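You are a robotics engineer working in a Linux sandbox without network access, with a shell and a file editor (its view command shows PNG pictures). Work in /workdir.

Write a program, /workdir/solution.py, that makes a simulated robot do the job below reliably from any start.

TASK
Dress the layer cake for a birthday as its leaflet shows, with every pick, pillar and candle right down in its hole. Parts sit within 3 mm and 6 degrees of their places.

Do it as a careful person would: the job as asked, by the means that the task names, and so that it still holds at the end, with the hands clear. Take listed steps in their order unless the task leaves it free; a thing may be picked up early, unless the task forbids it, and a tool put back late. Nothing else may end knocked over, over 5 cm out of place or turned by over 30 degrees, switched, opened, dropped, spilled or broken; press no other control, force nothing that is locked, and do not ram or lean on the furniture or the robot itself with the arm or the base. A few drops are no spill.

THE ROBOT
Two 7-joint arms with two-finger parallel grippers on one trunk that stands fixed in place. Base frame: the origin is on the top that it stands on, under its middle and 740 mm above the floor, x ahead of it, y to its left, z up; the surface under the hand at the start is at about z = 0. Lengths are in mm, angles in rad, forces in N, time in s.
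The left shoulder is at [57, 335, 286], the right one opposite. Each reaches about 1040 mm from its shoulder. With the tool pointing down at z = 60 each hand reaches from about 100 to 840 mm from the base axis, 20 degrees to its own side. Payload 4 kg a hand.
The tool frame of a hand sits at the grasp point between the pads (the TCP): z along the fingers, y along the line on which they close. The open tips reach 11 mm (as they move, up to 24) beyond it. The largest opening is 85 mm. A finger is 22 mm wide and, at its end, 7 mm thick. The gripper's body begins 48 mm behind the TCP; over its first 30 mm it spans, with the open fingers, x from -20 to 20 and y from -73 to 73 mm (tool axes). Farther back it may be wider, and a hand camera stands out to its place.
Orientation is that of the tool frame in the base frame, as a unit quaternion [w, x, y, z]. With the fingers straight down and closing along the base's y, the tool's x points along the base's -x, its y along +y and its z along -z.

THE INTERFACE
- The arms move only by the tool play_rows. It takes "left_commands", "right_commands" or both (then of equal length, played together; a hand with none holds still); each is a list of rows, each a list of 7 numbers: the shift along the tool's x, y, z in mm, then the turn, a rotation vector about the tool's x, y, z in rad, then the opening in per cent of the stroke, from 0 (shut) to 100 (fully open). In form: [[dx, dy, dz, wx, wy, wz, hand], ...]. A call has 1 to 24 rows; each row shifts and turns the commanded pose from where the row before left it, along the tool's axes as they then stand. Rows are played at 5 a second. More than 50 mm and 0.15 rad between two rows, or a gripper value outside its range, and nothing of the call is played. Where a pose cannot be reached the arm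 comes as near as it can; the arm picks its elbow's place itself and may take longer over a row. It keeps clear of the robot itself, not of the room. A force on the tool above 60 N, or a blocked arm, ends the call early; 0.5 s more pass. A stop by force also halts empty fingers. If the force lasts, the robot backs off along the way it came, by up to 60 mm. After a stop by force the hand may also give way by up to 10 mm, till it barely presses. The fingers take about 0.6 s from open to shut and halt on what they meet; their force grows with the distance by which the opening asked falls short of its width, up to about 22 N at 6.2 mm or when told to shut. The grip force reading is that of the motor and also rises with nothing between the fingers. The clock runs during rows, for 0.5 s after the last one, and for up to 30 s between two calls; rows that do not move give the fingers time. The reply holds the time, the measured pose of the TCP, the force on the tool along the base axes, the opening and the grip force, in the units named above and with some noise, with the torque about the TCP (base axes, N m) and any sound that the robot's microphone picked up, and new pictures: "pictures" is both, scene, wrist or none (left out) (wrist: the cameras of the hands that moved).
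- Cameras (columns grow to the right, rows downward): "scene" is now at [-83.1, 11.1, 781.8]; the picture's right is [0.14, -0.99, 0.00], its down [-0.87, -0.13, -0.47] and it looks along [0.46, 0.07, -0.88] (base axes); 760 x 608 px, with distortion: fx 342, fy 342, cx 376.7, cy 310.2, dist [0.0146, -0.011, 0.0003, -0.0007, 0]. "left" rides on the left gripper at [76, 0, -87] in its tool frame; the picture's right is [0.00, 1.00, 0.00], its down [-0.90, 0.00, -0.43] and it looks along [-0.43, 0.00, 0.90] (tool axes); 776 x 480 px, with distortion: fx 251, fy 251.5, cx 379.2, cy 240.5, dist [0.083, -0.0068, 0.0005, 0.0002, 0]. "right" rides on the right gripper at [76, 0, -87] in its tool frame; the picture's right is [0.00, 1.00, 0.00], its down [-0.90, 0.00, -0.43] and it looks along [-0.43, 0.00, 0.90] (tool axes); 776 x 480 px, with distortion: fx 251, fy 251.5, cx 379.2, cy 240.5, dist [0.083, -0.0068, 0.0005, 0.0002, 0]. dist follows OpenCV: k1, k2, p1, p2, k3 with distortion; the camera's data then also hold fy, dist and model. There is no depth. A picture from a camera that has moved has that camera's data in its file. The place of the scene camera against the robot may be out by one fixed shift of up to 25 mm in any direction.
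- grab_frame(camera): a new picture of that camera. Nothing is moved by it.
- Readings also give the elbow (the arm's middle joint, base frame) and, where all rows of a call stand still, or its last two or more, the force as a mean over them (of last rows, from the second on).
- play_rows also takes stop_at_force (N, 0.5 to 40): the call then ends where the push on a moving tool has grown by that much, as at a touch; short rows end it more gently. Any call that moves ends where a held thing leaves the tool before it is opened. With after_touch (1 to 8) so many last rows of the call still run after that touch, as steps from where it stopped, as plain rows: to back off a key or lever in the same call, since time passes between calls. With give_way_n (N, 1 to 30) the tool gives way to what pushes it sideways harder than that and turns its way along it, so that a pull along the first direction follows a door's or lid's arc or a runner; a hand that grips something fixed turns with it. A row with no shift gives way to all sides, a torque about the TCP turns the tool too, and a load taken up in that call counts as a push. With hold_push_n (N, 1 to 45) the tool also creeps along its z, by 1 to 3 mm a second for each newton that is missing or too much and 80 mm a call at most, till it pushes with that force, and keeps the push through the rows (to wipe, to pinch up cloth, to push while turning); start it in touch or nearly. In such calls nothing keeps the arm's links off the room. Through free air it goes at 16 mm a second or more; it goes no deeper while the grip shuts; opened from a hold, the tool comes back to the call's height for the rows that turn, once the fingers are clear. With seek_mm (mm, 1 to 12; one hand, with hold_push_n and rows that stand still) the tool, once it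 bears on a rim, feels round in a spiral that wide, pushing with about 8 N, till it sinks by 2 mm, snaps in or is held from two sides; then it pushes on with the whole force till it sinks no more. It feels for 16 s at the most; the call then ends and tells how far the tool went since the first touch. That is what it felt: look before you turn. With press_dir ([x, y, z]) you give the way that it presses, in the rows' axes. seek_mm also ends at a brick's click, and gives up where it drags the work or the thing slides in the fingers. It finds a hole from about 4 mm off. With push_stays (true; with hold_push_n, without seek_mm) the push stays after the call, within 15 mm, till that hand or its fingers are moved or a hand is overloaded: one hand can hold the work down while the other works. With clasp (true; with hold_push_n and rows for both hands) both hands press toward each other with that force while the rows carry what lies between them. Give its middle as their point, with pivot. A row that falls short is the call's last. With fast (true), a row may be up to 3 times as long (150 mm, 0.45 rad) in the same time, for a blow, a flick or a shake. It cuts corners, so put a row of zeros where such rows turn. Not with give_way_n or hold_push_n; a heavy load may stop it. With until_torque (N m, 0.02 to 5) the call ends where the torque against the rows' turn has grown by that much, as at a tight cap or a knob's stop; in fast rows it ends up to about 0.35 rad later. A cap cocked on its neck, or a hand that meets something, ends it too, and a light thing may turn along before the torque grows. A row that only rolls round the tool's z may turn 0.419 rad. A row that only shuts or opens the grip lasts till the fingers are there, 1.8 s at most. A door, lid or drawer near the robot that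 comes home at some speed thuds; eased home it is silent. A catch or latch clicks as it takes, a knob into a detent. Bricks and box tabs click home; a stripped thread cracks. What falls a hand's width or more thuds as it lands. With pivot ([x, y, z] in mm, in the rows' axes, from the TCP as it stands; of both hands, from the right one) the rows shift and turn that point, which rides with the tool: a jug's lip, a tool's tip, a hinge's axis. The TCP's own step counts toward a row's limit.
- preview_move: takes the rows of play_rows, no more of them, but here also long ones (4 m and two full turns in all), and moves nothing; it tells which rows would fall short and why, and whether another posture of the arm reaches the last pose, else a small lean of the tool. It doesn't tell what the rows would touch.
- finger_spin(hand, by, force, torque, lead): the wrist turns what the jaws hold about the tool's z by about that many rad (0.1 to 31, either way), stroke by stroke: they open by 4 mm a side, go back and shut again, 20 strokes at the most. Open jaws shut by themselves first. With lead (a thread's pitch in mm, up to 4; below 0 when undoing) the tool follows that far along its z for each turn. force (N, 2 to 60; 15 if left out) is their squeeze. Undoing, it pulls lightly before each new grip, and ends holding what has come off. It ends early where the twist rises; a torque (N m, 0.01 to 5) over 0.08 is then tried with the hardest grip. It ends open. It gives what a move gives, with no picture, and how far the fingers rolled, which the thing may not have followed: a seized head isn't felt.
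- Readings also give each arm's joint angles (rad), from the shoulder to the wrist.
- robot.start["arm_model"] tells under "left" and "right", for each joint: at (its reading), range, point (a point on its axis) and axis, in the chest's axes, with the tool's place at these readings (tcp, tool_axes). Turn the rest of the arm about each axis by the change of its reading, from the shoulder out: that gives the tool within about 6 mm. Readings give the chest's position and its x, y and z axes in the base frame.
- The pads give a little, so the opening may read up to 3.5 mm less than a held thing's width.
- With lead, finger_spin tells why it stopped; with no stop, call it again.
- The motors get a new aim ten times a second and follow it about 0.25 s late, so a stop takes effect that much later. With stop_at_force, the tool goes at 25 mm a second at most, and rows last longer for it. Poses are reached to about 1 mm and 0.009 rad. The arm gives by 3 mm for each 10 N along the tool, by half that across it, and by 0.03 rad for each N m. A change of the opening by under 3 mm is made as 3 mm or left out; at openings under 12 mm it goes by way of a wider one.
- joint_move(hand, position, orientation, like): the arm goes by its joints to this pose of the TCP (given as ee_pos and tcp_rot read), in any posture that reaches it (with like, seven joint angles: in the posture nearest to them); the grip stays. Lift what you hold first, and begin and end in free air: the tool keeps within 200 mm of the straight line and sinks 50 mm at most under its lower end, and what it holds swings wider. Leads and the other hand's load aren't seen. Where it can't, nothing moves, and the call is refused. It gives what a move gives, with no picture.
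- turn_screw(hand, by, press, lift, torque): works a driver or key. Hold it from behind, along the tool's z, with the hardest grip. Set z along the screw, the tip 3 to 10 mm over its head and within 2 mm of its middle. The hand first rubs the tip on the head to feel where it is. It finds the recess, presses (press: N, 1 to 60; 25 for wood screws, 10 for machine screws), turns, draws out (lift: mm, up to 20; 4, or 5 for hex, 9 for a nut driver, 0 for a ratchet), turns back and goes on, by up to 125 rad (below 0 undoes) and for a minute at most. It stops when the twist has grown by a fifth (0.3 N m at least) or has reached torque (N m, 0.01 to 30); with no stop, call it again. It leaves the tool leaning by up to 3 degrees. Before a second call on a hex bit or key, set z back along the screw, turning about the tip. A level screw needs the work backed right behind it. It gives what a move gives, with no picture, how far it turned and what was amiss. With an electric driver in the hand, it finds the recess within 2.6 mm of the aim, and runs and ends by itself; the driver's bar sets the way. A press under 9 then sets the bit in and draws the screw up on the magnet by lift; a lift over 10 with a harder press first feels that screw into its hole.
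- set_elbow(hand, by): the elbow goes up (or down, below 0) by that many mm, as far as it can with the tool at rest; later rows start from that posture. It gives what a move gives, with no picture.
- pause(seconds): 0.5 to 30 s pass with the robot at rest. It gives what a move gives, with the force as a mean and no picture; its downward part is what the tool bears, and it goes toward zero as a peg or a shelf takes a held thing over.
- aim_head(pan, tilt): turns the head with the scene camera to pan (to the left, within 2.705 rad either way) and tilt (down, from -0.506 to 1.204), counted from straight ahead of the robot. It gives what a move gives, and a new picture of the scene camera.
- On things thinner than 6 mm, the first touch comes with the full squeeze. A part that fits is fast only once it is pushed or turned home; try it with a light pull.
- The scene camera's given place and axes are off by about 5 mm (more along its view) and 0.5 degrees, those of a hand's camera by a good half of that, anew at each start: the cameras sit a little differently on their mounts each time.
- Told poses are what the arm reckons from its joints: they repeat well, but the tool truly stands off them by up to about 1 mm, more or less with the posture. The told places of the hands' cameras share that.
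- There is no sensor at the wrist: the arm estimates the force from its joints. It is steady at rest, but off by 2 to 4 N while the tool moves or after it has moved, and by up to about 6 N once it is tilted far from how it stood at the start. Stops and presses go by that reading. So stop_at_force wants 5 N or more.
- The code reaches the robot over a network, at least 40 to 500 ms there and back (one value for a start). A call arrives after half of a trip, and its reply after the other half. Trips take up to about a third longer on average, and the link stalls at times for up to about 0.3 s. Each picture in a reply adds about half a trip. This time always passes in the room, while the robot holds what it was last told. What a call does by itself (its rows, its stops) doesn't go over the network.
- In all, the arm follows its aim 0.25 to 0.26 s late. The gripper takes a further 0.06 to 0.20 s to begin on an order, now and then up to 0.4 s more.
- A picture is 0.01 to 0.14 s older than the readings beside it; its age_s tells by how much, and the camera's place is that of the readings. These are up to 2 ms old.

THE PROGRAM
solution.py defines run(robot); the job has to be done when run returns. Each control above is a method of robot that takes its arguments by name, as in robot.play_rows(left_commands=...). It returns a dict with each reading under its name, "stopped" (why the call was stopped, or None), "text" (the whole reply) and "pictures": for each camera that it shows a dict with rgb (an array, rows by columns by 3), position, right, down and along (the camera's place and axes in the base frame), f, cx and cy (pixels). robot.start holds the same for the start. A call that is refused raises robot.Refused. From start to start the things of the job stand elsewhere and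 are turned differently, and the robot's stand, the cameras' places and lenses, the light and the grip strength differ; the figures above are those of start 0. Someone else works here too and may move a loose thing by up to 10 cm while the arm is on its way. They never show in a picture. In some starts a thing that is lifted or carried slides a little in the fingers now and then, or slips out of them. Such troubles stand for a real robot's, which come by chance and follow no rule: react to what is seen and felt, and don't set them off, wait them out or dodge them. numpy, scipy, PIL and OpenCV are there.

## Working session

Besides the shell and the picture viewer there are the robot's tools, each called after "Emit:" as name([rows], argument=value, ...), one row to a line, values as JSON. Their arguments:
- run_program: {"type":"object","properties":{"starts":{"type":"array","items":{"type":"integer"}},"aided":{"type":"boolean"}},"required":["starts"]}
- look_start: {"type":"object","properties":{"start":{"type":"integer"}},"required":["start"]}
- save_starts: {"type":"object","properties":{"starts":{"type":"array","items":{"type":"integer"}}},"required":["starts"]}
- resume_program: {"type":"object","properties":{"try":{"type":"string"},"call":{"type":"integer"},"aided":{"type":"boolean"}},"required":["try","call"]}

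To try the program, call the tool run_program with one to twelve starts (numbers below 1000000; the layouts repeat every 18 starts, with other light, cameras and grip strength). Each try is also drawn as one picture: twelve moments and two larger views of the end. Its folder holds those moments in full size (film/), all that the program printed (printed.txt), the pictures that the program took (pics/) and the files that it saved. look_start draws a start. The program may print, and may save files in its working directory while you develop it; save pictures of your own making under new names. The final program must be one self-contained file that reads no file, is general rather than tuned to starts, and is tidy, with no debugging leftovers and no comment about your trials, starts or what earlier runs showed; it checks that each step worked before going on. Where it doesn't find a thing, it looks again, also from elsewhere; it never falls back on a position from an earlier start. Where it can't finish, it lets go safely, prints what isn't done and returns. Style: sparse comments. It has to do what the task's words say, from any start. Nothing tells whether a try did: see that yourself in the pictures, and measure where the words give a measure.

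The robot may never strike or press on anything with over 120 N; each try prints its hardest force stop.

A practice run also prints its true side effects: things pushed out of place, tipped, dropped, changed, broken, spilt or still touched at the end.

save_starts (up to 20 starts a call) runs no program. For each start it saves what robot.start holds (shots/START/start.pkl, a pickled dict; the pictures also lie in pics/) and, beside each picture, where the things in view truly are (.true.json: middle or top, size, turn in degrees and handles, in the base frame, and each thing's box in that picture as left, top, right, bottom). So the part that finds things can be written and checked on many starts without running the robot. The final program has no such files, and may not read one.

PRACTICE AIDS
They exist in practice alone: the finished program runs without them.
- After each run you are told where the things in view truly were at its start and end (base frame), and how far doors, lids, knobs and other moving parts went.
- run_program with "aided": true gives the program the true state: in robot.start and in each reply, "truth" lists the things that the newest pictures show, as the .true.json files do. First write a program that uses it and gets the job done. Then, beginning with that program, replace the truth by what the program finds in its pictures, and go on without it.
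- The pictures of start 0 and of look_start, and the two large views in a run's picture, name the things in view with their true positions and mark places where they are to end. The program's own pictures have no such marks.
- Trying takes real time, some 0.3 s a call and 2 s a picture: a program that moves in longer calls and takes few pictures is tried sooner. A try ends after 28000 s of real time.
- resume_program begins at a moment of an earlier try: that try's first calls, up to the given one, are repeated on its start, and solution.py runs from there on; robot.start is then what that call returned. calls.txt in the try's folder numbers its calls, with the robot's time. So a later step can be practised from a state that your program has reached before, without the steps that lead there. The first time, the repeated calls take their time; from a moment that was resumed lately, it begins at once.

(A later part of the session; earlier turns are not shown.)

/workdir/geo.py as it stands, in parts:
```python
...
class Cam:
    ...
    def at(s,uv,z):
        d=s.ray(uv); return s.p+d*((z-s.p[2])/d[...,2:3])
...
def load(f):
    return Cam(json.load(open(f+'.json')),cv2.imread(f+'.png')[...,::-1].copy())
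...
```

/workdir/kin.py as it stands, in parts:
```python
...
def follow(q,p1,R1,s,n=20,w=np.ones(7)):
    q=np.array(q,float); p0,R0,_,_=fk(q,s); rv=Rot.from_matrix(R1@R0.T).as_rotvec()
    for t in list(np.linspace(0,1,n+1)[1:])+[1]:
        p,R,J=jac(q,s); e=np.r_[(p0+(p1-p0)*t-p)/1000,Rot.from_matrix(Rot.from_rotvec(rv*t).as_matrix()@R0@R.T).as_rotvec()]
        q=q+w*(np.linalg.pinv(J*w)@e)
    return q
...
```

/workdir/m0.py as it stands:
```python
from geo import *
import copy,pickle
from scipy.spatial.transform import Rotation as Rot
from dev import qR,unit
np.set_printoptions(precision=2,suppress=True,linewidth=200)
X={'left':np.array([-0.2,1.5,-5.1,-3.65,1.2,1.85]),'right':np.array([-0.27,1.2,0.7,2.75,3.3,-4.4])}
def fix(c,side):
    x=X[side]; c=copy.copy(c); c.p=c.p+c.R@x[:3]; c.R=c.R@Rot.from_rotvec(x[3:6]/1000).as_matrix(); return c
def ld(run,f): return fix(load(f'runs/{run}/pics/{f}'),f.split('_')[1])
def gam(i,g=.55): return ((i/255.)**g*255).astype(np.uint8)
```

```bash
mkdir -p /workdir/src && cd /workdir/src && cat > a_math.py <<'EOF'
"""Dresses the layer cake: bees, pillars, plate, hexagon cakes, hive, holders, candles.

Lengths are in mm and angles in rad. A pose is a 4 x 4 matrix in the base frame.
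"""
import functools
import itertools

import cv2
import numpy as np
from scipy import ndimage
from scipy.spatial.transform import Rotation

X, Y, Z = np.eye(3)
norm = functools.partial(np.linalg.norm, axis=-1)
inv = np.linalg.inv
rad = np.radians


class Trouble(Exception):
    """A step did not work; it may be tried again."""


# ---------------------------------------------------------------- geometry

def unit(v):
    return v / np.maximum(norm(v), 1e-9)[..., None]


def stack(*columns):
    return np.stack(np.broadcast_arrays(*columns), -1).astype(float)


def combos(*axes):
    return [a.ravel() for a in np.meshgrid(*axes, indexing="ij")]


def shift(v):
    v = np.asarray(v, float)
    pose = np.zeros(v.shape[:-1] + (4, 4)) + np.eye(4)
    pose[..., :3, 3] = v
    return pose


def turn(axis, angle):
    i, j = {"x": (1, 2), "y": (2, 0), "z": (0, 1)}[axis]
    pose = np.zeros(np.shape(angle) + (4, 4)) + np.eye(4)
    pose[..., i, i] = pose[..., j, j] = np.cos(angle)
    pose[..., j, i] = np.sin(angle)
    pose[..., i, j] = -pose[..., j, i]
    return pose


def frame(origin, z, x):
    origin, z, x = np.broadcast_arrays(origin, unit(np.asarray(z, float)), x)
    x = unit(x - z * np.sum(x * z, -1, keepdims=True))
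    pose = shift(origin)
    pose[..., :3, :3] = np.stack([x, np.cross(z, x), z], -1)
    return pose


def upright(x, y, z, yaw):
    return shift(stack(x, y, z)) @ turn("z", yaw)


def heading(angle):
    return stack(np.cos(angle), np.sin(angle), 0)


def yaw_of(pose):
    return np.arctan2(pose[..., 1, 0], pose[..., 0, 0])


def wrap(angle, period=2 * np.pi):
    return (angle + period / 2) % period - period / 2


def apply(pose, points):
    return points @ np.swapaxes(pose[..., :3, :3], -1, -2) + pose[..., None, :3, 3]


def twist(step):
    """The pose of a shift and a rotation vector."""
    pose = shift(step[..., :3])
    pose[..., :3, :3] = Rotation.from_rotvec(step[..., 3:]).as_matrix()
    return pose


def untwist(pose):
    return np.concatenate([pose[..., :3, 3], Rotation.from_matrix(pose[..., :3, :3]).as_rotvec()], -1)


def line(start, end, step=40.0):
    """Poses on the straight way from start to end, without start."""
    change = untwist(inv(start) @ end)
    count = int(max(norm(change[:3]) / step, norm(change[3:]) / min(0.13, step / 150))) + 1
    return start @ twist(change * np.arange(1, count + 1)[:, None] / count)


def polyline(poses, step=40.0):
    return np.concatenate([line(a, b, step) for a, b in zip(poses, poses[1:])])


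EOF
cat > b_kin.py <<'EOF'
# ---------------------------------------------------------------- the arms' kinematics and bulk

UPPER_ARM, FOREARM, WRIST = 420.8, 314.4, 309.5
JOINT_LOW = np.array([-3.054, -2.199, -3.054, 0.035, -3.054, -2.042, -3.054])
JOINT_HIGH = np.array([3.054, 2.199, 3.054, 2.531, 3.054, 2.042, 3.054])
SWIVELS = np.linspace(-0.6, 1.6, 12)
STROKE = 85.0


def shoulder(side):
    return np.array([60, 330 * side, 285.7])


def links(q, side):
    """The frame of each joint, then that of the tool."""
    frames = [shift(shoulder(side)) @ turn("z", -side * q[..., 0])]
    for offset, axis, angle in (((0, 11.75 * side, 0), "y", q[..., 1]),
                                ((0, 0, 0), "z", side * q[..., 2]),
                                ((0, -12.75 * side, UPPER_ARM), "y", q[..., 3]),
                                ((0, 0, FOREARM), "z", side * q[..., 4]),
                                ((0, 0, 0), "y", q[..., 5]),
                                ((0, 0, WRIST), "z", side * q[..., 6] + np.pi)):
        step = turn(axis, angle)
        step[..., :3, 3] = offset
        frames.append(frames[-1] @ step)
    return frames


def pull(q, side, goal):
    """The least change of the joints that takes the tool to a nearby goal, as in the arm's rows."""
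    for _ in range(2):
        frames = np.stack(links(q, side), -3)
        tool = frames[..., -1, :, :]
        axes = frames[..., :3, 2] * (side * np.array([-1, 0, 1, 0, 1, 0, 1]))[:, None]
        axes[..., 1::2, :] = frames[..., 1::2, :3, 1]
        arms = (tool[..., None, :3, 3] - frames[..., :3, 3]) / 1000
        jacobian = np.concatenate([np.cross(axes, arms), axes], -1)
        spin = np.cross(tool[..., :3, :3], goal[..., :3, :3], axis=-2).sum(-1) / 2
        error = np.concatenate([(goal[..., :3, 3] - tool[..., :3, 3]) / 1000, spin], -1)
        square = np.swapaxes(jacobian, -1, -2) @ jacobian + 1e-6 * np.eye(6)
        q = q + (jacobian @ np.linalg.solve(square, error[..., None]))[..., 0]
    return q


def track(q, side, poses):
    return np.array(list(itertools.accumulate(poses, lambda at, goal: pull(at, side, goal), initial=q))[1:])


def postures(pose, side):
    """Rough joint angles for a pose of the tool, one set for each swivel of the elbow."""
    pose = pose[..., None, :, :]
    reach = pose[..., :3, 3] - WRIST * pose[..., :3, 2] - shoulder(side)
    far, out = norm(reach), unit(reach)
    bend = np.arccos(np.clip((far ** 2 - UPPER_ARM ** 2 - FOREARM ** 2) / (2 * UPPER_ARM * FOREARM), -1, 1))
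    rise = np.arctan2(FOREARM * np.sin(bend), UPPER_ARM + FOREARM * np.cos(bend))[..., None]
    up = unit(Z - out * out[..., 2:])
    up = up * np.cos(SWIVELS)[:, None] + side * np.cross(up, out) * np.sin(SWIVELS)[:, None]
    elbow = out * np.cos(rise) + up * np.sin(rise)
    pan, lean = np.arctan2(elbow[..., 1], elbow[..., 0]), np.arccos(np.clip(elbow[..., 2], -1, 1))
    upper = turn("z", pan) @ turn("y", lean)
    hinge = (np.cross(up, out)[..., None, :] @ upper[..., :3, :3])[..., 0, :]
    roll = np.arctan2(-hinge[..., 0], hinge[..., 1])
    rest = np.swapaxes(upper @ turn("z", roll) @ turn("y", bend), -1, -2) @ pose @ turn("z", np.pi)
    return stack(-side * pan, lean, side * roll, bend, side * np.arctan2(rest[..., 1, 2], rest[..., 0, 2]),
                 np.arccos(np.clip(rest[..., 2, 2], -1, 1)), side * np.arctan2(rest[..., 2, 1], -rest[..., 2, 0]))


def slack(q):
    return np.minimum(q - JOINT_LOW, JOINT_HIGH - q).min(-1)


def strain(q, side):
    """How awkward a posture is: joints near their ends, the elbow far from up and outward."""
    frames = links(q, side)
    out = unit(frames[4][..., :3, 3] - shoulder(side))
    elbow, up = frames[3][..., :3, 3] - shoulder(side), unit(Z - out * out[..., 2:])
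    swivel = np.arctan2(side * np.sum(elbow * np.cross(up, out), -1), np.sum(elbow * up, -1))
    ends = np.maximum(0.5 - np.minimum(q - JOINT_LOW, JOINT_HIGH - q), 0)
    return (swivel - 0.5) ** 2 + 16 * (ends ** 2).sum(-1) + 50 * (slack(q) < 0.2)


def finger_reach(width):
    return np.sqrt(57.5 ** 2 - (width / 2 - 5.7) ** 2) - 33


def balls_along(start, end, radius, count):
    return np.c_[np.linspace(start, end, count), np.full(count, radius)]


@functools.lru_cache(maxsize=None)
def hand_balls(width):
    """Rows of x, y, z, radius in the tool's frame; the two pads come first."""
    gap, tip = width / 2, finger_reach(width)
    pad = [balls_along((-8, gap + 3.7, tip - back), (8, gap + 3.7, tip - back), 3.7, 4) for back in (3.5, 9, 15, 22, 30)]
    pad += [balls_along((-10, gap + out, tip - 1), (10, gap + out, tip - 1), 1, 5) for out in (1, 6.5)]
    finger = []
    for x in (-1, 1):
        knuckle = np.array([7 * x, gap + 25.5, tip - 51])
        finger += [balls_along((6.5 * x, gap + 7, tip - 11), (6 * x, gap + 8, tip - 35), 5.5, 5),
                   balls_along((7 * x, gap + 9, tip - 40), knuckle, 7, 4),
                   balls_along(knuckle, (7 * x, 56 + width / 14, -64 - width / 3.5), 7, 6),
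                   balls_along((13 * x, gap + 7.5, tip - 44.5), (13 * x, 13.2, -77.5), 7.5, 6)]
    body = [balls_along((0, -28, z), (0, 28, z), 18, 5) for z in (-64, -86)]
    body += [balls_along((0, 0, -118), (0, 0, -135), 41, 2), balls_along((0, 0, -165), (0, 0, -WRIST), 50, 5),
             balls_along((-42, 0, -94), (-42, 0, -110), 22, 2), balls_along((45, 0, -104), (84, 0, -97), 22, 4),
             balls_along((58, -28, -161), (58, 28, -161), 27, 4)]
    return np.concatenate([np.vstack(part) * [1, y, 1, 1] for part in (pad, finger) for y in (-1, 1)] + body)


PAD_BALLS = 60


def place_balls(pose, balls):
    centres = apply(pose, balls[:, :3])
    return np.concatenate([centres, np.broadcast_to(balls[:, 3:], centres.shape[:-1] + (1,))], -1)


def limb_balls(q, side):
    """Balls for the forearm, then for the upper arm."""
    frames = links(q, side)
    return np.concatenate([place_balls(frames[3], balls_along((0, 0, FOREARM), (0, 0, 0), 56, 7)),
                           place_balls(frames[2], balls_along((0, 0, UPPER_ARM), (0, 0, 0), 64, 8))], -2)


def ball_gap(balls, others):
    """The least distance of each set of balls from one other set."""
    gaps = np.full(balls.shape[:-1], 200.0)
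    low, high = (others[:, :3] - others[:, 3:]).min(0), (others[:, :3] + others[:, 3:]).max(0)
    near = norm(balls[..., :3] - np.clip(balls[..., :3], low, high)) - balls[..., 3] < 60
    own = balls[near]
    square = (own[:, :3] ** 2).sum(1)[:, None] + (others[:, :3] ** 2).sum(1) - 2 * own[:, :3] @ others[:, :3].T
    gaps[near] = (np.sqrt(np.maximum(square, 0)) - others[:, 3]).min(1) - own[:, 3]
    return gaps.min(-1)


EOF
cat > c_things.py <<'EOF'
# ---------------------------------------------------------------- the things

class Solid:
    """A box, or a cylinder about its z, that the hands must keep clear of."""

    def __init__(self, pose, half, is_round=False):
        self.pose, self.half, self.is_round = pose, np.array(half, float), is_round

    def distance(self, points, pose):
        local = np.abs(apply(inv(pose @ self.pose), points))
        if self.is_round:
            local[:, 0], local[:, 1] = np.hypot(local[:, 0], local[:, 1]), -1e3
        local -= self.half
        return np.sqrt((np.maximum(local, 0) ** 2).sum(1)) + np.minimum(local.max(1), 0)


def block(low, high, pose=np.eye(4)):
    return Solid(pose @ shift(np.add(low, high) / 2), np.subtract(high, low) / 2)


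def rod(low, high, radius, pose=np.eye(4)):
    return Solid(pose @ shift(Z * (low + high) / 2), (radius, radius, (high - low) / 2), True)


def ring(z, radius, sides=24, centre=(0, 0, 0), phase=0.0):
    return heading(phase + np.arange(sides) * 2 * np.pi / sides) * radius + Z * z + centre


def lathe(*profile, sides=24):
    return np.vstack([ring(z, radius, sides) for z, radius in profile])


def corners(low, high):
    return stack(*combos(*zip(low, high)))


class Kind:
    """hulls: convex pieces that make up the outline; marks: flat outlines that face up."""

    def __init__(self, name, solids, hulls=(), marks=(), symmetry=0):
        self.name, self.solids, self.hulls, self.marks, self.symmetry = name, solids, hulls, marks, symmetry
        points = np.vstack([apply(s.pose, corners(-s.half, s.half)) for s in solids])
        self.bounds = block(points.min(0), points.max(0))
        self.centre = self.bounds.pose[:3, 3]
        skin = np.vstack([points for points, _ in hulls]) if hulls else points
        skin = skin[np.unique(np.round(skin / 6), axis=0, return_index=True)[1]]
        self.balls = np.c_[skin, np.ones(len(skin))]


CAKE_TOP, PLATE_TOP, HEX_TOP = 78.0, 13.5, 36.0
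BEE_HOLES = ring(CAKE_TOP, 92, 6, phase=np.pi / 6)
PILLAR_HOLES = ring(CAKE_TOP, 46, 3)
CELLS = ring(PLATE_TOP, 42, 3)
BEE_BODY = shift(39 * Z) @ turn("y", np.pi / 2)
LEAFLET_FACE = turn("y", rad(33.6))

CAKE = Kind("cake", [rod(0, CAKE_TOP, 110), rod(0, 4, 125)],
            [(lathe((4, 110), (CAKE_TOP, 110), sides=72), "tan")],
            [(ring(0, 6.4, centre=c), "white") for c in BEE_HOLES]
            + [(ring(0, 10.4, centre=c), "white") for c in PILLAR_HOLES], symmetry=3)
BEE = Kind("bee", [rod(0, 26, 2), rod(26, 32, 4.5), rod(-14, 14, 8, BEE_BODY), block((-5, -8, 45), (5, 8, 50))],
           [(lathe((0, 0.8), (4.5, 2), (26, 2)), "white"), (lathe((26, 4.5), (32, 4.5)), "white"),
            (apply(BEE_BODY, lathe((-14, 4), (-10.7, 6.3), (-5, 7.8), (0, 8), (5, 7.8), (10.7, 6.3), (14, 4))), "bee")],
           symmetry=2)
HOLDER = Kind("holder", [rod(0, 18, 2), rod(18, 33, 8.3)],
              [(lathe((0, 0.8), (4, 2), (18, 2)), "white"), (lathe((18, 6.5), (21, 7.5), (30, 7.5)), "white"),
               (lathe((30, 7.5), (33, 9)), "white")])
PILLAR = Kind("pillar", [rod(0, 35, 6), rod(35, 41, 11), rod(41, 81, 8), rod(81, 86, 11)],
              [(lathe((0, 3), (7, 6), (35, 6)), "white"), (lathe((35, 11), (39.5, 11), (42, 8)), "white"),
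               (lathe((42, 8), (79, 8)), "white"), (lathe((79, 8), (83, 11), (86, 11)), "white")])
CANDLE = Kind("candle", [rod(0, 59, 4)], [(lathe((0, 3.5), (1, 4), (48, 4), (54, 1.5)), "blue")])
HIVE = Kind("hive", [rod(0, 40, 16)], [(lathe((0, 15), (8, 16), (20, 15), (30, 11), (37, 5.5), (40, 1)), "orange")])
HEXAGON = Kind("hexagon cake", [block((-14.5, -25, 0), (14.5, 25, HEX_TOP), turn("z", a)) for a in rad([0, 60, 120])],
               [(lathe((0, 28.87), (HEX_TOP, 28.87), sides=6), "tan")], [(ring(HEX_TOP, 2.6), "dark")], symmetry=6)
PLATE = Kind("plate", [rod(0, 18, 77), rod(18, 73, 6)],
             [(lathe((9.5, 77), (PLATE_TOP, 77), sides=60), "orange"), (lathe((PLATE_TOP, 6), (73, 6)), "orange")],
             symmetry=3)
BIG_RACK, SMALL_RACK = (
    Kind("rack", [block((-x, -y, 0), (x, y, z))], [(corners((-x, -y, 0), (x, y, z)), "tan")], symmetry=2)
    for x, y, z in ((70, 75, 42), (40, 70, 28)))
LEAFLET = Kind("leaflet", [block((0, -215, 0), (260, 215, 355), LEAFLET_FACE),
                           block((225, -3000, 0), (1000, 3000, 2000))])
TRUNK = Kind("trunk", [rod(0, 45, 50), block((-92, -30, 40), (77, 30, 122)),
                       block((-32, -18, 0), (32, 18, 190), shift((-17, 0, 115)) @ turn("y", rad(-15))),
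                       block((-125, -20, 280), (-28, 20, 720)), block((-160, -90, 700), (-20, 90, 860))]
             + [rod(0, 240, 50, shift((60, 330 * side, 0))) for side in (-1, 1)])


class Thing:
    def __init__(self, kind, pose):
        self.kind, self.pose = kind, pose
        self.placed = False

    @property
    def centre(self):
        return apply(self.pose, self.kind.centre[None])[0]


def distance(points, things, radii=0.0, far=60.0):
    """How far balls are from the nearest of the things, up to far."""
    flat = points.reshape(-1, 3)
    radii = np.broadcast_to(radii, points.shape[:-1]).ravel()
    gaps = np.full(len(flat), far)
    for thing in things:
        square = ((flat - thing.centre) ** 2).sum(1)
        near = np.flatnonzero(square < (norm(thing.kind.bounds.half) + far + radii) ** 2)
        if len(near):
            gap = np.min([solid.distance(flat[near], thing.pose) for solid in thing.kind.solids], 0)
            gaps[near] = np.minimum(gaps[near], gap - radii[near])
    return gaps.reshape(points.shape[:-1])


def room(balls, things, far=60.0):
    return distance(balls[..., :3], things, balls[..., 3], far).min(-1)


def height(balls):
    return (balls[..., 2] - balls[..., 3]).min(-1)


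EOF
cat > e_arm.py <<'EOF'
# ---------------------------------------------------------------- moving an arm

TRAVEL_HEIGHT = 110.0


class Arm:
    def __init__(self, robot, name, things):
        self.robot, self.name, self.things = robot, name, things
        self.side = 1 if name == "left" else -1
        self.other = None
        self.opening = STROKE
        self.held = self.grip = None
        self.random = np.random.default_rng(1)
        self.read(robot.start)

    def read(self, reply):
        self.pose = shift(reply[self.name + "_ee_pos"])
        self.pose[:3, :3] = Rotation.from_quat(np.roll(reply[self.name + "_tcp_rot"], -1)).as_matrix()
        self.q = np.array(reply[self.name + "_joint angles"], float)
        self.width = reply[self.name + "_gripper_width"]
        self.force = np.array(reply[self.name + "_ft_force"], float)
        if self.held:
            self.held.pose = self.pose @ self.grip

    def call(self, control, **arguments):
        try:
            reply = getattr(self.robot, control)(**arguments)
        except self.robot.Refused as refusal:
            raise Trouble(f"{control} was refused: {refusal}") from refusal
        self.read(reply)
        self.other.read(reply)
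        return reply

    def hold(self, thing):
        self.held, self.grip = thing, inv(self.pose) @ thing.pose

    def rows(self, poses):
        steps = untwist(inv(np.concatenate([self.pose[None], poses[:-1]])) @ poses)
        return np.c_[steps, np.full(len(steps), 100 * self.opening / STROKE)].tolist()

    def play(self, poses, **options):
        """Plays a row to each pose; returns why that was stopped, if it was."""
        rows = self.rows(poses)
        for first in range(0, len(rows), 24):
            stopped = self.call("play_rows", **{self.name + "_commands": rows[first:first + 24]}, **options)["stopped"]
            if stopped:
                return stopped
        return None

    def move(self, goal, step=40.0, **options):
        return self.play(line(self.pose, goal, step), **options)

    def settle(self, goal, within=0.3):
        for _ in range(3):
            error = untwist(inv(self.pose) @ goal)
            if norm(error[:3]) + 50 * norm(error[3:]) < within:
                break
            self.move(goal)

    def set_opening(self, width):
        self.opening = float(np.clip(width, 0, STROKE))
        self.play(np.array([self.pose] * 2))

    def hand(self, poses, width=None):
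        """Balls for the hand and for what it holds."""
        balls = hand_balls(round(self.width if width is None else width))
        if self.held:
            balls = np.vstack([balls, place_balls(self.grip, self.held.kind.balls)])
        return place_balls(poses, balls)

    def bulk(self, q, width=None):
        return np.concatenate([self.hand(links(q, self.side)[-1], width), limb_balls(q, self.side)], -2)

    def obstacles(self, *but):
        return [t for t in self.things if t not in (self.held, self.other.held) + but]

    def limb_room(self, q):
        """The clearance of the links, also that of the hand from its own upper arm."""
        limbs, hand = limb_balls(q, self.side), self.hand(links(q, self.side)[-1])[..., PAD_BALLS::3, None, :]
        own = norm(hand[..., :3] - limbs[..., None, 8:, :3]) - hand[..., 3] - limbs[..., None, 8:, 3]
        return np.minimum.reduce([room(limbs[..., :12, :], self.obstacles()), height(limbs) - 100, own.min((-1, -2))])

    def free_room(self, q, shared=True):
        """The clearance of the whole arm on its travels; shared counts the other arm in."""
        hand = self.hand(links(q, self.side)[-1])
        gap = np.minimum.reduce([self.limb_room(q), room(hand, self.obstacles()), height(hand) - TRAVEL_HEIGHT + 20])
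        return np.minimum(gap, ball_gap(self.bulk(q), self.other.bulk(self.other.q)) - 10) if shared else gap

    def can_follow(self, q, poses):
        """Whether the joints and links allow the straight ways through the poses."""
        if len(poses) < 2:
            return np.ones(q.shape[:-1], bool)
        path = track(q, self.side, polyline(poses))
        return (slack(path).min(0) > 0.17) & (self.limb_room(path).min(0) > 5)

    def awkwardness(self, poses):
        q = postures(poses, self.side)
        return (strain(q, self.side) + 0.15 * np.abs(q - self.q).max(-1)).min(-1)

    def posture_for(self, poses, shared=False):
        """The best posture at the first of the poses from which the others can be followed."""
        q = postures(poses[0], self.side)
        q = pull(q[slack(q) > 0.17], self.side, poses[0])
        if len(q):
            q = q[(self.free_room(q, shared) > 8) & self.can_follow(q, poses)]
        if not len(q):
            return None
        return q[np.argmin(strain(q, self.side) + 0.3 * norm(q - self.q))]

    def route(self, goal, shared):
        """Postures from here to the goal between which the joints can run evenly."""
        ends = np.array([self.q, goal])
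        margin = min(20, self.free_room(ends, shared).min() - 3)
        tools = links(ends, self.side)[-1]
        ways = [ends]
        for rise in (70, 150, 230):
            high = track(ends, self.side, shift(np.linspace(0, rise, 4)[1:, None, None] * Z) @ tools)[-1]
            ways += [np.array([self.q, *via, goal]) for via in (high[:1], high[1:], high)]
        via = ends.mean(0) + self.random.normal(size=(400, 7)) * np.linspace(0.15, 0.8, 400)[:, None]
        ways += [np.array([self.q, q, goal]) for q in via]
        for way in ways:
            if (slack(way[1:]).min() > 0.15 and self.free_room(way, shared).min() > margin
                    and self.free_room(self.fill(way), shared).min() > margin):
                return way
        return None

    def fill(self, way):
        """Postures along a route, a row apart."""
        fine = np.concatenate([np.linspace(a, b, 60)[1:] for a, b in zip(way, way[1:])])
        tools = links(np.vstack([way[0], fine]), self.side)[-1]
        steps = untwist(inv(tools[:-1]) @ tools[1:])
        length = np.cumsum(np.maximum(norm(steps[:, :3]) / 44, norm(steps[:, 3:]) / 0.13) + 1e-6)
        marks = np.linspace(0, length[-1], int(length[-1]) + 2)[1:]
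        return np.column_stack([np.interp(marks, length, joint) for joint in fine.T])

    def travel(self, poses, shared=False):
        """Goes through free air to the first of the poses, ready to follow the others.

        The other arm makes way, unless shared says that it has to stay."""
        goal = self.posture_for(poses, shared)
        way = None if goal is None else self.route(goal, shared)
        if way is None:
            raise Trouble(f"the {self.name} arm finds no way")
        if not shared:
            ahead = track(goal, self.side, polyline(poses)) if len(poses) > 1 else goal[None]
            self.other.make_way(self.bulk(np.vstack([self.q, self.fill(way), ahead])))
        tools = links(self.fill(way), self.side)[-1]
        tools = np.concatenate([tools[:-1], poses[:1]])
        path = track(self.q, self.side, tools)
        margin = min(12, self.free_room(np.array([self.q, goal])).min() - 6)
        if (slack(path).min() > min(0.17, slack(self.q) - 0.02) and self.free_room(path).min() > margin
                and strain(path[-1], self.side) < strain(goal, self.side) + 0.4 and self.can_follow(path[-1], poses)):
            stopped = self.play(tools)
        else:
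            stopped = self.swing(way)
        if stopped or norm(self.pose[:3, 3] - poses[0][:3, 3]) > 15:
            raise Trouble(f"the {self.name} arm did not get there: {stopped}")

    def swing(self, way):
        for q in way[1:]:
            tool = links(q, self.side)[-1]
            quaternion = np.roll(Rotation.from_matrix(tool[:3, :3]).as_quat(), 1)
            stopped = self.call("joint_move", hand=self.name, position=tool[:3, 3].tolist(),
                                orientation=quaternion.tolist(), like=q.tolist())["stopped"]
            if stopped:
                return stopped
        return self.call("pause", seconds=0.5)["stopped"]

    def make_way(self, swept):
        swept = swept[:, PAD_BALLS:].reshape(-1, 4)
        swept = swept[np.unique(np.round(swept / 20), axis=0, return_index=True)[1]]
        if ball_gap(self.bulk(self.q), swept) > 45:
            return
        bearing, far, z = combos(rad(np.arange(-15, 140, 15.0)) * self.side, (330, 420), (230, 330, 430))
        poses = frame((shoulder(self.side) + heading(bearing) * far[:, None]) * [1, 1, 0] + Z * z[:, None], -Z,
                      self.pose[:3, 0] + 1e-3 * X)
        poses = np.concatenate([poses @ turn("z", a) for a in rad([0, 90, -90])])
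        q = postures(poses, self.side)
        cost = strain(q, self.side) + np.abs(q - self.q).max(-1)
        for i in np.argsort(cost.min(1)):
            if cost[i].min() < 50 and ball_gap(self.bulk(q[i, cost[i].argmin()]), swept) > 70:
                goal = self.posture_for(poses[i:i + 1], True)
                if goal is not None and ball_gap(self.bulk(goal), swept) > 55:
                    return self.travel(poses[i:i + 1], True)
        raise Trouble(f"the {self.name} arm can't make way")


EOF
cd /workdir; cat > build.py <<'EOF'
import glob,sys
out=sys.argv[1] if len(sys.argv)>1 else 'lib.py'
src=''.join(open(f).read() for f in sorted(glob.glob('/workdir/src/[a-y]_*.py')))
for extra in sys.argv[2:]: src+=open(extra).read()
open('/workdir/'+out,'w').write(src.rstrip('\n')+'\n')
EOF
python build.py; python - <<'EOF'
from lib import *
import pickle,time,kin
np.set_printoptions(precision=2,suppress=True,linewidth=200)
class R: start=pickle.load(open('shots/0/start.pkl','rb'))
things=[Thing(TRUNK,np.eye(4)),Thing(CAKE,upright(335,60,0,0)),Thing(LEAFLET,upright(520,0,0,0))]
L,Rr=Arm(R,'left',things),Arm(R,'right',things); L.other,Rr.other=Rr,L
print(links(L.q,1)[-1]-L.pose); print(len(hand_balls(20)))
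g=frame(np.array([300,100,200.]),-Z,-X); t=time.time(); q=L.posture_for(g[None]); print(q,time.time()-t,np.abs(links(q,1)[-1]-g).max())
t=time.time(); w=L.route(q,True); print(w,time.time()-t)
t=time.time(); p=track(L.q,1,line(L.pose,g)); print(p[-1],kin.follow(L.q,g[:3,3],g[:3,:3],1),time.time()-t,len(p))
print(L.free_room(L.q),Rr.free_room(Rr.q))
from m0 import *
c=load('start0/pics/000_scene')
for uv,z in (((320,410),8),((384,366),8),((222,338),8),((239,284),42),((307,291),42),((288,343),42),((226,331),42),((446,268),28),((502,277),28),((493,307),28),((438,298),28)): print(uv,c.at(uv,z))
EOF
```

```text
[[ 0.   -0.    0.    0.85]
 [-0.   -0.   -0.    0.08]
 [-0.   -0.   -0.    0.31]
 [ 0.    0.    0.    0.  ]]
171
[-0.18  0.53 -1.33  2.    0.59  1.09  1.73] 0.005788087844848633 0.000392141902068488
[[-0.57  0.49 -1.43  1.57  0.49  1.51  2.27]
 [-0.18  0.53 -1.33  2.    0.59  1.09  1.73]] 0.01073002815246582
[-0.16  0.48 -1.27  2.    0.53  1.06  1.79] [-0.16  0.48 -1.27  2.    0.53  1.06  1.79] 0.007750511169433594 6
60.0 60.0
(320, 410) [ 57.89 158.42   8.  ]
(384, 366) [178.71  31.78   8.  ]
(222, 338) [192.84 433.84   8.  ]
(239, 284) [330.01 425.39  42.  ]
(307, 291) [334.65 249.49  42.  ]
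(288, 343) [190.46 259.45  42.  ]
(226, 331) [199.29 412.31  42.  ]
(446, 268) [465.93 -96.01  28.  ]
(502, 277) [ 458.27 -242.96   28.  ]
(493, 307) [ 364.04 -218.38   28.  ]
(438, 298) [370.28 -80.52  28.  ]
```

```bash
cd /workdir/src && cat > f_plan.py <<'EOF'
# ---------------------------------------------------------------- choosing grips

# How far above its lower end the finger tips hold a part from the top, and its width there.
TOP_GRIP = {BEE: (33, 16), HOLDER: (21.5, 15), PILLAR: (70, 22), CANDLE: (31, 8),
            HIVE: (5, 32), HEXAGON: (14, 50), PLATE: (40, 12)}
# The stretches of the axis by which a lying part can be taken, and its width there.
STEMS = {BEE: [(4, 26, 4)], HOLDER: [(4, 18, 4), (21, 30, 15)], PILLAR: [(7, 35, 12), (42, 79, 16)],
         CANDLE: [(1, 48, 8)]}


def top_grips(kind):
    """Poses of the tool in the part's frame."""
    level, width = TOP_GRIP[kind]
    count = kind.symmetry if kind in (BEE, HEXAGON) else 24
    return (turn("z", np.arange(count) * 2 * np.pi / count) @ shift(Z * (level + finger_reach(width)))
            @ turn("y", np.pi))


def receiving_grips(kind, giver):
    """The top grips that the other hand can take while the giver holds the part."""
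    grips, width = top_grips(kind), TOP_GRIP[kind][1]
    gaps = [ball_gap(place_balls(grips @ shift(-back * Z), hand_balls(width + extra)), giver)
            for back, extra in ((0, 0), (0, 18), (15, 18))]
    return grips[np.min(gaps, 0) > 1.5]


def side_grips(thing):
    """Poses of the tool across a part's stem, the widths there, and how poor each hold is."""
    base = frame(thing.pose[:3, 3], thing.pose[:3, 2], Z + 1e-3 * X)
    found = []
    for low, high, width in STEMS[thing.kind]:
        roll, pitch, level, depth = combos(rad(np.arange(-180, 180, 10.0)), rad(np.arange(-60, 91, 15.0)),
                                           np.arange(low - 6, high + 1, 2.0), [2.5, 3.5, 4.5, 5.5, 6.5, 8, 10, 13])
        poses = (base @ turn("z", roll) @ shift(level[:, None] * Z) @ turn("y", pitch - np.pi / 2)
                 @ shift((depth - finger_reach(width))[:, None] * Z))
        along = np.arange(low + 0.5, high) - level[:, None]
        across, behind = along * np.cos(pitch)[:, None], depth[:, None] - along * np.sin(pitch)[:, None]
        contact = ((np.abs(across) < 10) & (behind > 2) & (behind < 35)).sum(1)
        keep = (contact >= 6) & (poses[:, 2, 2] < -0.45)
        poses, contact, depth = poses[keep], contact[keep], depth[keep]
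        lowest = height(place_balls(poses, hand_balls(width + 9)[:PAD_BALLS]))
        cost = 8 / contact + 2 / depth + 2 * (1 + poses[:, 2, 2]) + np.abs(poses[:, 2, 1]) + np.maximum(2 - lowest, 0) / 2
        poses, cost = poses[lowest > 0.6], cost[lowest > 0.6]
        others = Thing(Kind("rest", [s for s in thing.kind.solids if s.half[0] > width / 2 + 1] or [rod(-99, -98, 1)]),
                       thing.pose)
        free = np.minimum(*(room(place_balls(poses, hand_balls(width + extra)), [others], 5.0) for extra in (0, 9)))
        found.append((poses[free > 1.2], np.full((free > 1.2).sum(), width), (cost + 1.5 / free.clip(1))[free > 1.2]))
    poses, widths, costs = map(np.concatenate, zip(*found))
    return np.concatenate([poses, poses @ turn("z", np.pi)]), np.tile(widths, 2), np.tile(costs, 2)


def above(arm, pose, width=None, least=40.0):
    """The pose straight above from which the arm can travel."""
    return shift(Z * max(TRAVEL_HEIGHT + 10 - height(arm.hand(pose, width)), least)) @ pose


def meetings(giver, taker, grips):
    """Poses of both hands at which the taker can get the part from the giver, best first."""
    random = np.random.default_rng(2)
    count = 6000
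    parts = twist(np.c_[random.uniform((230, -130, 200), (480, 130, 300), (count, 3)),
                        Rotation.random(count, random).as_rotvec()])
    gives, takes = parts @ inv(giver.grip), parts @ grips[random.integers(len(grips), size=count)]
    keep = ((gives[:, 2, 2] < 0.1) & (takes[:, 2, 2] < 0.1)
            & ((takes[:, 1, 2] - gives[:, 1, 2]) * giver.side > 0.8))
    parts, gives, takes = parts[keep], gives[keep], takes[keep]
    cost = giver.awkwardness(gives) + taker.awkwardness(takes) + parts[:, 2, 3] / 200
    return [(gives[i], takes[i]) for i in np.argsort(cost)[:60]]


EOF
cd /workdir; cat > x1.py <<'EOF'
import pickle,time
np.set_printoptions(precision=1,suppress=True,linewidth=200)
def lying(kind,c,head,mid,tilt=90):
    a=heading(rad(head))*np.sin(rad(tilt))+Z*np.cos(rad(tilt))
    return Thing(kind,frame(np.array(c)-a*mid,a,np.cross(Z,a)))
def world0():
    T=[Thing(TRUNK,np.eye(4)),Thing(CAKE,upright(335,60,0,0)),Thing(LEAFLET,upright(520,0,0,0)),Thing(BIG_RACK,upright(255,318,0,rad(-4))),Thing(SMALL_RACK,upright(403,-162,0,rad(-10))),
       Thing(PLATE,upright(560,385,0,0)),Thing(HIVE,upright(497,81,0,0)),Thing(PILLAR,upright(307,314,7,0))]
    T+=[Thing(HEXAGON,upright(x,y,0,rad(a+90))) for x,y,a in((262,-119,-102),(146,-93,-114),(164,-220,29))]
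    T+=[Thing(CANDLE,upright(x,y,6,0)) for x,y in((436,-116),(427,-166),(418,-215))]
    T+=[lying(PILLAR,(281,478,11),-206,43),lying(PILLAR,(387,270,11),-52,43),lying(HOLDER,(244,-297,8),90,16.5),lying(BEE,(248,524,8),22,23.5),lying(BEE,(175,102,8),-32,23.5)]
    return T
def run(robot):
    T=world0(); L,R=Arm(robot,'left',T),Arm(robot,'right',T); L.other,R.other=R,L
    log=[]
    def snap(tag,th,*arms):
        for A in arms:
            o=robot.grab_frame(camera=A.name)
            log.append(dict(tag=tag,side=A.name,pic=o['pictures'][A.name],L=(L.pose,L.q,L.width),R=(R.pose,R.q,R.width),pose=th.pose,truth=o.get('truth')))
        tr=sorted(o.get('truth') or [],key=lambda t:norm(np.array(t['centre'])-th.centre))[:1]
        print(' ',tag,'believed',th.centre,'truth',[(t['name'],t['centre'],t['yaw'],t['tilt']) for t in tr]); pickle.dump(log,open('log.pkl','wb'))
    def now(): return robot.pause(seconds=.5)['time']
    def err(A,g): print('   err',A.name,untwist(inv(g)@A.pose)*[1,1,1,1e3,1e3,1e3],'F',A.force,'w',A.width)
    def job(th,G,K,target):
        t0=time.time()
        poses,widths,costs=side_grips(th); print(th.kind.name,len(poses),time.time()-t0)
        ok=widths==widths.min(); poses,widths,costs=poses[ok],widths[ok],costs[ok]; w=widths[0]
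        gap=room(place_balls(poses,hand_balls(w+9)),G.obstacles(th)); costs=costs+4/gap.clip(.01)+.3*G.awkwardness(poses)
        for i in np.argsort(costs):
            g=poses[i]; pre=g@shift(-35*Z); way=np.array([above(G,pre,w+9),pre,g])
            grips=receiving_grips(th.kind,place_balls(inv(th.pose)@g,hand_balls(w)))
            if len(grips) and G.posture_for(way) is not None: break
        print(' grip',inv(g)@th.pose[:,3],(inv(g)@th.pose)[:3,2],g[:3,2],costs[i],gap[i],len(grips),time.time()-t0)
        G.opening=w+9; G.travel(way); err(G,way[0]); snap('hover',th,G); G.move(pre); err(G,pre); G.settle(pre); err(G,pre); snap('pre',th,G)
        print(G.move(g,8)); err(G,g); G.set_opening(0); err(G,g); G.hold(th); snap('closed',th,G); G.move(pre,15); G.move(way[0]); snap('lifted',th,G)
        W=TOP_GRIP[th.kind][1]; K.opening=W+18
        for give,take in meetings(G,K,grips):
            tw=np.array([take@shift(-60*Z),take])
            if G.posture_for(np.array([give,give@shift(-50*Z)])) is not None and K.posture_for(tw) is not None: break
        print(' meet',give[:3,3],give[:3,2],take[:3,2],time.time()-t0)
        rel=inv(give)@take
        G.travel(np.array([give,give@shift(-50*Z)])); G.settle(give); err(G,give); take=G.pose@rel; tw=np.array([take@shift(-60*Z),take])
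        K.travel(tw,True); K.settle(tw[0]); err(K,tw[0]); snap('meet',th,G,K)
        K.move(take,15); K.settle(take); err(K,take); snap('around',th,G,K); K.set_opening(0); err(K,take); err(G,give); snap('both',th,G,K)
        G.set_opening(w+14); G.held=None; K.hold(th); G.move(give@shift(-50*Z),15); err(K,take); snap('taken',th,G,K)
        for a in (90,-90):
            p=take@turn('z',rad(a)); q=track(K.q,K.side,line(K.pose,p))
            if slack(q).min()>.2 and ball_gap(K.bulk(q),G.bulk(G.q)).min()>8: K.move(p); snap('rolled',th,G,K); break
        G.move(give@shift(-90*Z))
        opts=target@(turn('z',np.arange(th.kind.symmetry or 24)*2*np.pi/(th.kind.symmetry or 24)))@inv(K.grip)
        c=K.awkwardness(opts)+30/room(K.hand(opts),K.obstacles()[:1]+K.obstacles()[2:]).clip(.1); g=opts[c.argmin()]
        D={BEE:26,HOLDER:18,PILLAR:35}[th.kind]
        way=np.array([above(K,g,least=D+50),g]); K.travel(way); snap('over',th,K)
        p=shift(Z*(D+4))@g; K.move(p,20); K.settle(p); err(K,p); snap('tip',th,K)
        for d in [D-2,D-6,D-12,4,1,0,-1]:
            p=shift(Z*d)@g; print('  d',d,K.move(p,1.5,stop_at_force=6),end=''); err(K,p)
        snap('in',th,K); K.set_opening(W+10); K.held=None; K.move(way[0],20); snap('done',th,K); print(' time',now(),time.time()-t0)
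    pillar,holder,bee=T[-4],T[-3],T[-2]
    job(bee,L,R,upright(335,60-92,78-26,0))
    job(pillar,L,R,upright(335+46,60,78-35,0))
    job(holder,R,L,upright(262,-119,36-18,0))
EOF
python build.py solution.py x1.py; cat > fake.py <<'EOF'
import numpy as np,pickle
from scipy.spatial.transform import Rotation
import lib
class Fake:
    class Refused(Exception): pass
    def __init__(s,start=0):
        s.start=pickle.load(open(f'/workdir/shots/{start}/start.pkl','rb')); s.t=0; s.n={}
        s.q={k:np.array(s.start[k+'_joint angles']) for k in('left','right')}; s.w={'left':85,'right':85}
    def rep(s):
        o=dict(stopped=None,time=s.t,text='',pictures=s.start['pictures'])
        for k,sd in(('left',1),('right',-1)):
            T=lib.links(s.q[k],sd)[-1]; o[k+'_ee_pos']=T[:3,3]; o[k+'_tcp_rot']=np.roll(Rotation.from_matrix(T[:3,:3]).as_quat(),1); o[k+'_joint angles']=s.q[k]; o[k+'_gripper_width']=s.w[k]; o[k+'_ft_force']=[0,0,0]
        return o
    def play_rows(s,left_commands=None,right_commands=None,**kw):
        for k,sd,rows in(('left',1,left_commands),('right',-1,right_commands)):
            if rows:
                T=lib.links(s.q[k],sd)[-1]
                for r in rows:
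                    assert np.linalg.norm(r[:3])<=50 and np.linalg.norm(r[3:6])<=.15,r
                    T=T@lib.twist(np.array(r[:6])); s.q[k]=lib.pull(s.q[k],sd,T); s.w[k]=r[6]*.85
                s.t+=.5+.2*len(rows)
        s.n['rows']=s.n.get('rows',0)+1
        return s.rep()
    def joint_move(s,hand,position,orientation,like): s.t+=1+2.9*np.abs(s.q[hand]-like).max(); s.q[hand]=np.array(like); s.n['jm']=s.n.get('jm',0)+1; return s.rep()
    def pause(s,seconds): s.t+=seconds; return s.rep()
    def grab_frame(s,camera): s.n['pic']=s.n.get('pic',0)+1; return s.rep()
EOF
cd /tmp && PYTHONPATH=/workdir python -c "
import fake,solution
f=fake.Fake(); solution.run(f); print(f.n)" | grep -v -e err -e believed
```

```text
Traceback (most recent call last):
  File "<string>", line 2, in <module>
    import fake,solution
  File "/workdir/fake.py", line 3, in <module>
    import lib
  File "/workdir/lib.py", line 8, in <module>
    import cv2
ModuleNotFoundError: No module named 'cv2'
```

```bash
echo $PYTHONPATH; mkdir -p /workdir/t; cd /workdir/t && PYTHONPATH=/workdir:$PYTHONPATH python -c "
import fake,solution
f=fake.Fake(); solution.run(f); print(f.n)" | grep -v -e err -e believed
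```

```text
bee 294 0.1189734935760498
 grip [-2.   0.  21.9  1. ] [ 1. -0.  0.] [ 0.1 -0.3 -0.9] 4.442188921576302 4.031073146595379 2 0.19194531440734863
None
 meet [332.5  27.6 213.1] [-0.4 -0.9 -0.1] [-0.6  0.3 -0.7] 0.30156779289245605
 time 42.86922647995441 0.4842069149017334
pillar 1936 0.30867505073547363
 grip [-16.4   0.   22.4   1. ] [ 1.  -0.  -0.3] [-0.2  0.2 -1. ] 1.414106749221389 20.896652971737048 24 0.6878511905670166
None
 meet [365.3  27.9 227.8] [-0.2 -0.4 -0.9] [-0.5  0.7 -0.5] 0.8047695159912109
 time 88.06922647995441 1.1089277267456055
holder 344 0.04906010627746582
 grip [-2.  -0.  21.9  1. ] [ 1. -0.  0.] [-0.3  0.  -0.9] 18.69965578999902 60.0 24 0.23128056526184082
None
 meet [280.1 -57.9 208.5] [-0.6  0.8  0. ] [-0.7 -0.6 -0.4] 0.32337450981140137
 time 127.56922647995442 0.5567154884338379
{'rows': 78, 'pic': 54, 'jm': 1}
```

```bash
cd /workdir; python - <<'EOF'
s=open('x1.py').read()
s=s.replace("def job(th,G,K,target):","def job(th,target):")
s=s.replace("gap=room(place_balls(poses,hand_balls(w+9)),G.obstacles(th)); costs=costs+4/gap.clip(.01)+.3*G.awkwardness(poses)",
"gap=room(place_balls(poses,hand_balls(w+9)),L.obstacles(th)); G,K=min(((L,R),(R,L)),key=lambda a:(costs+4/gap.clip(.01)+.3*a[0].awkwardness(poses)).min()); costs=costs+4/gap.clip(.01)+.3*G.awkwardness(poses); print(G.name)")
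s=s.replace("job(bee,L,R,","job(T[-1],upright(335,60+92,78-26,0))\n    job(bee,").replace("job(pillar,L,R,","job(pillar,").replace("job(holder,R,L,","job(holder,")
open('x1.py','w').write(s)
EOF
python build.py solution.py x1.py; cd t; python -c "
import fake,solution
f=fake.Fake(); solution.run(f); print(f.n)" | grep -v -e err -e believed
```

```text
bee 294 0.09919285774230957
right
 grip [10.  -0.  18.9  1. ] [-1. -0.  0.] [-0. -0. -1.] 1.4202073660017616 29.45863348302825 2 0.1980724334716797
None
 meet [430.6  66.8 230.1] [-0.3  1.  -0.1] [ 0.2 -0.  -1. ] 0.32695698738098145
 time 41.800000000000004 0.5600457191467285
bee 294 0.07188796997070312
left
 grip [-2.   0.  21.9  1. ] [ 1. -0.  0.] [ 0.1 -0.3 -0.9] 4.424723989762384 4.031073146595379 2 0.15270686149597168
None
 meet [361.7  46.8 218.9] [-0.3 -0.7 -0.7] [-0.5  0.7 -0.5] 0.26930880546569824
 time 83.1 0.47310805320739746
pillar 1936 0.2801997661590576
right
 grip [-17.    0.   16.5   1. ] [ 1. -0.  0.] [-0. -0. -1.] 1.3089329361625746 13.311067514755813 24 0.6849958896636963
None
 meet [433.9 -40.9 219.2] [ 0.5 -0.1 -0.9] [-0.3 -0.9 -0. ] 0.8240776062011719
 time 130.49999999999997 1.1075468063354492
holder 344 0.06357955932617188
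left
 grip [ 2.   0.  18.9  1. ] [-1. -0.  0.] [-0.  0. -1.] 1.8840067557918365 60.0 24 0.11371636390686035
None
 meet [323.3 -25.9 219. ] [-0.6 -0.7 -0.3] [-0.5  0.7 -0.5] 0.31197190284729004
 time 181.2 0.566502571105957
{'rows': 108, 'pic': 72}
```

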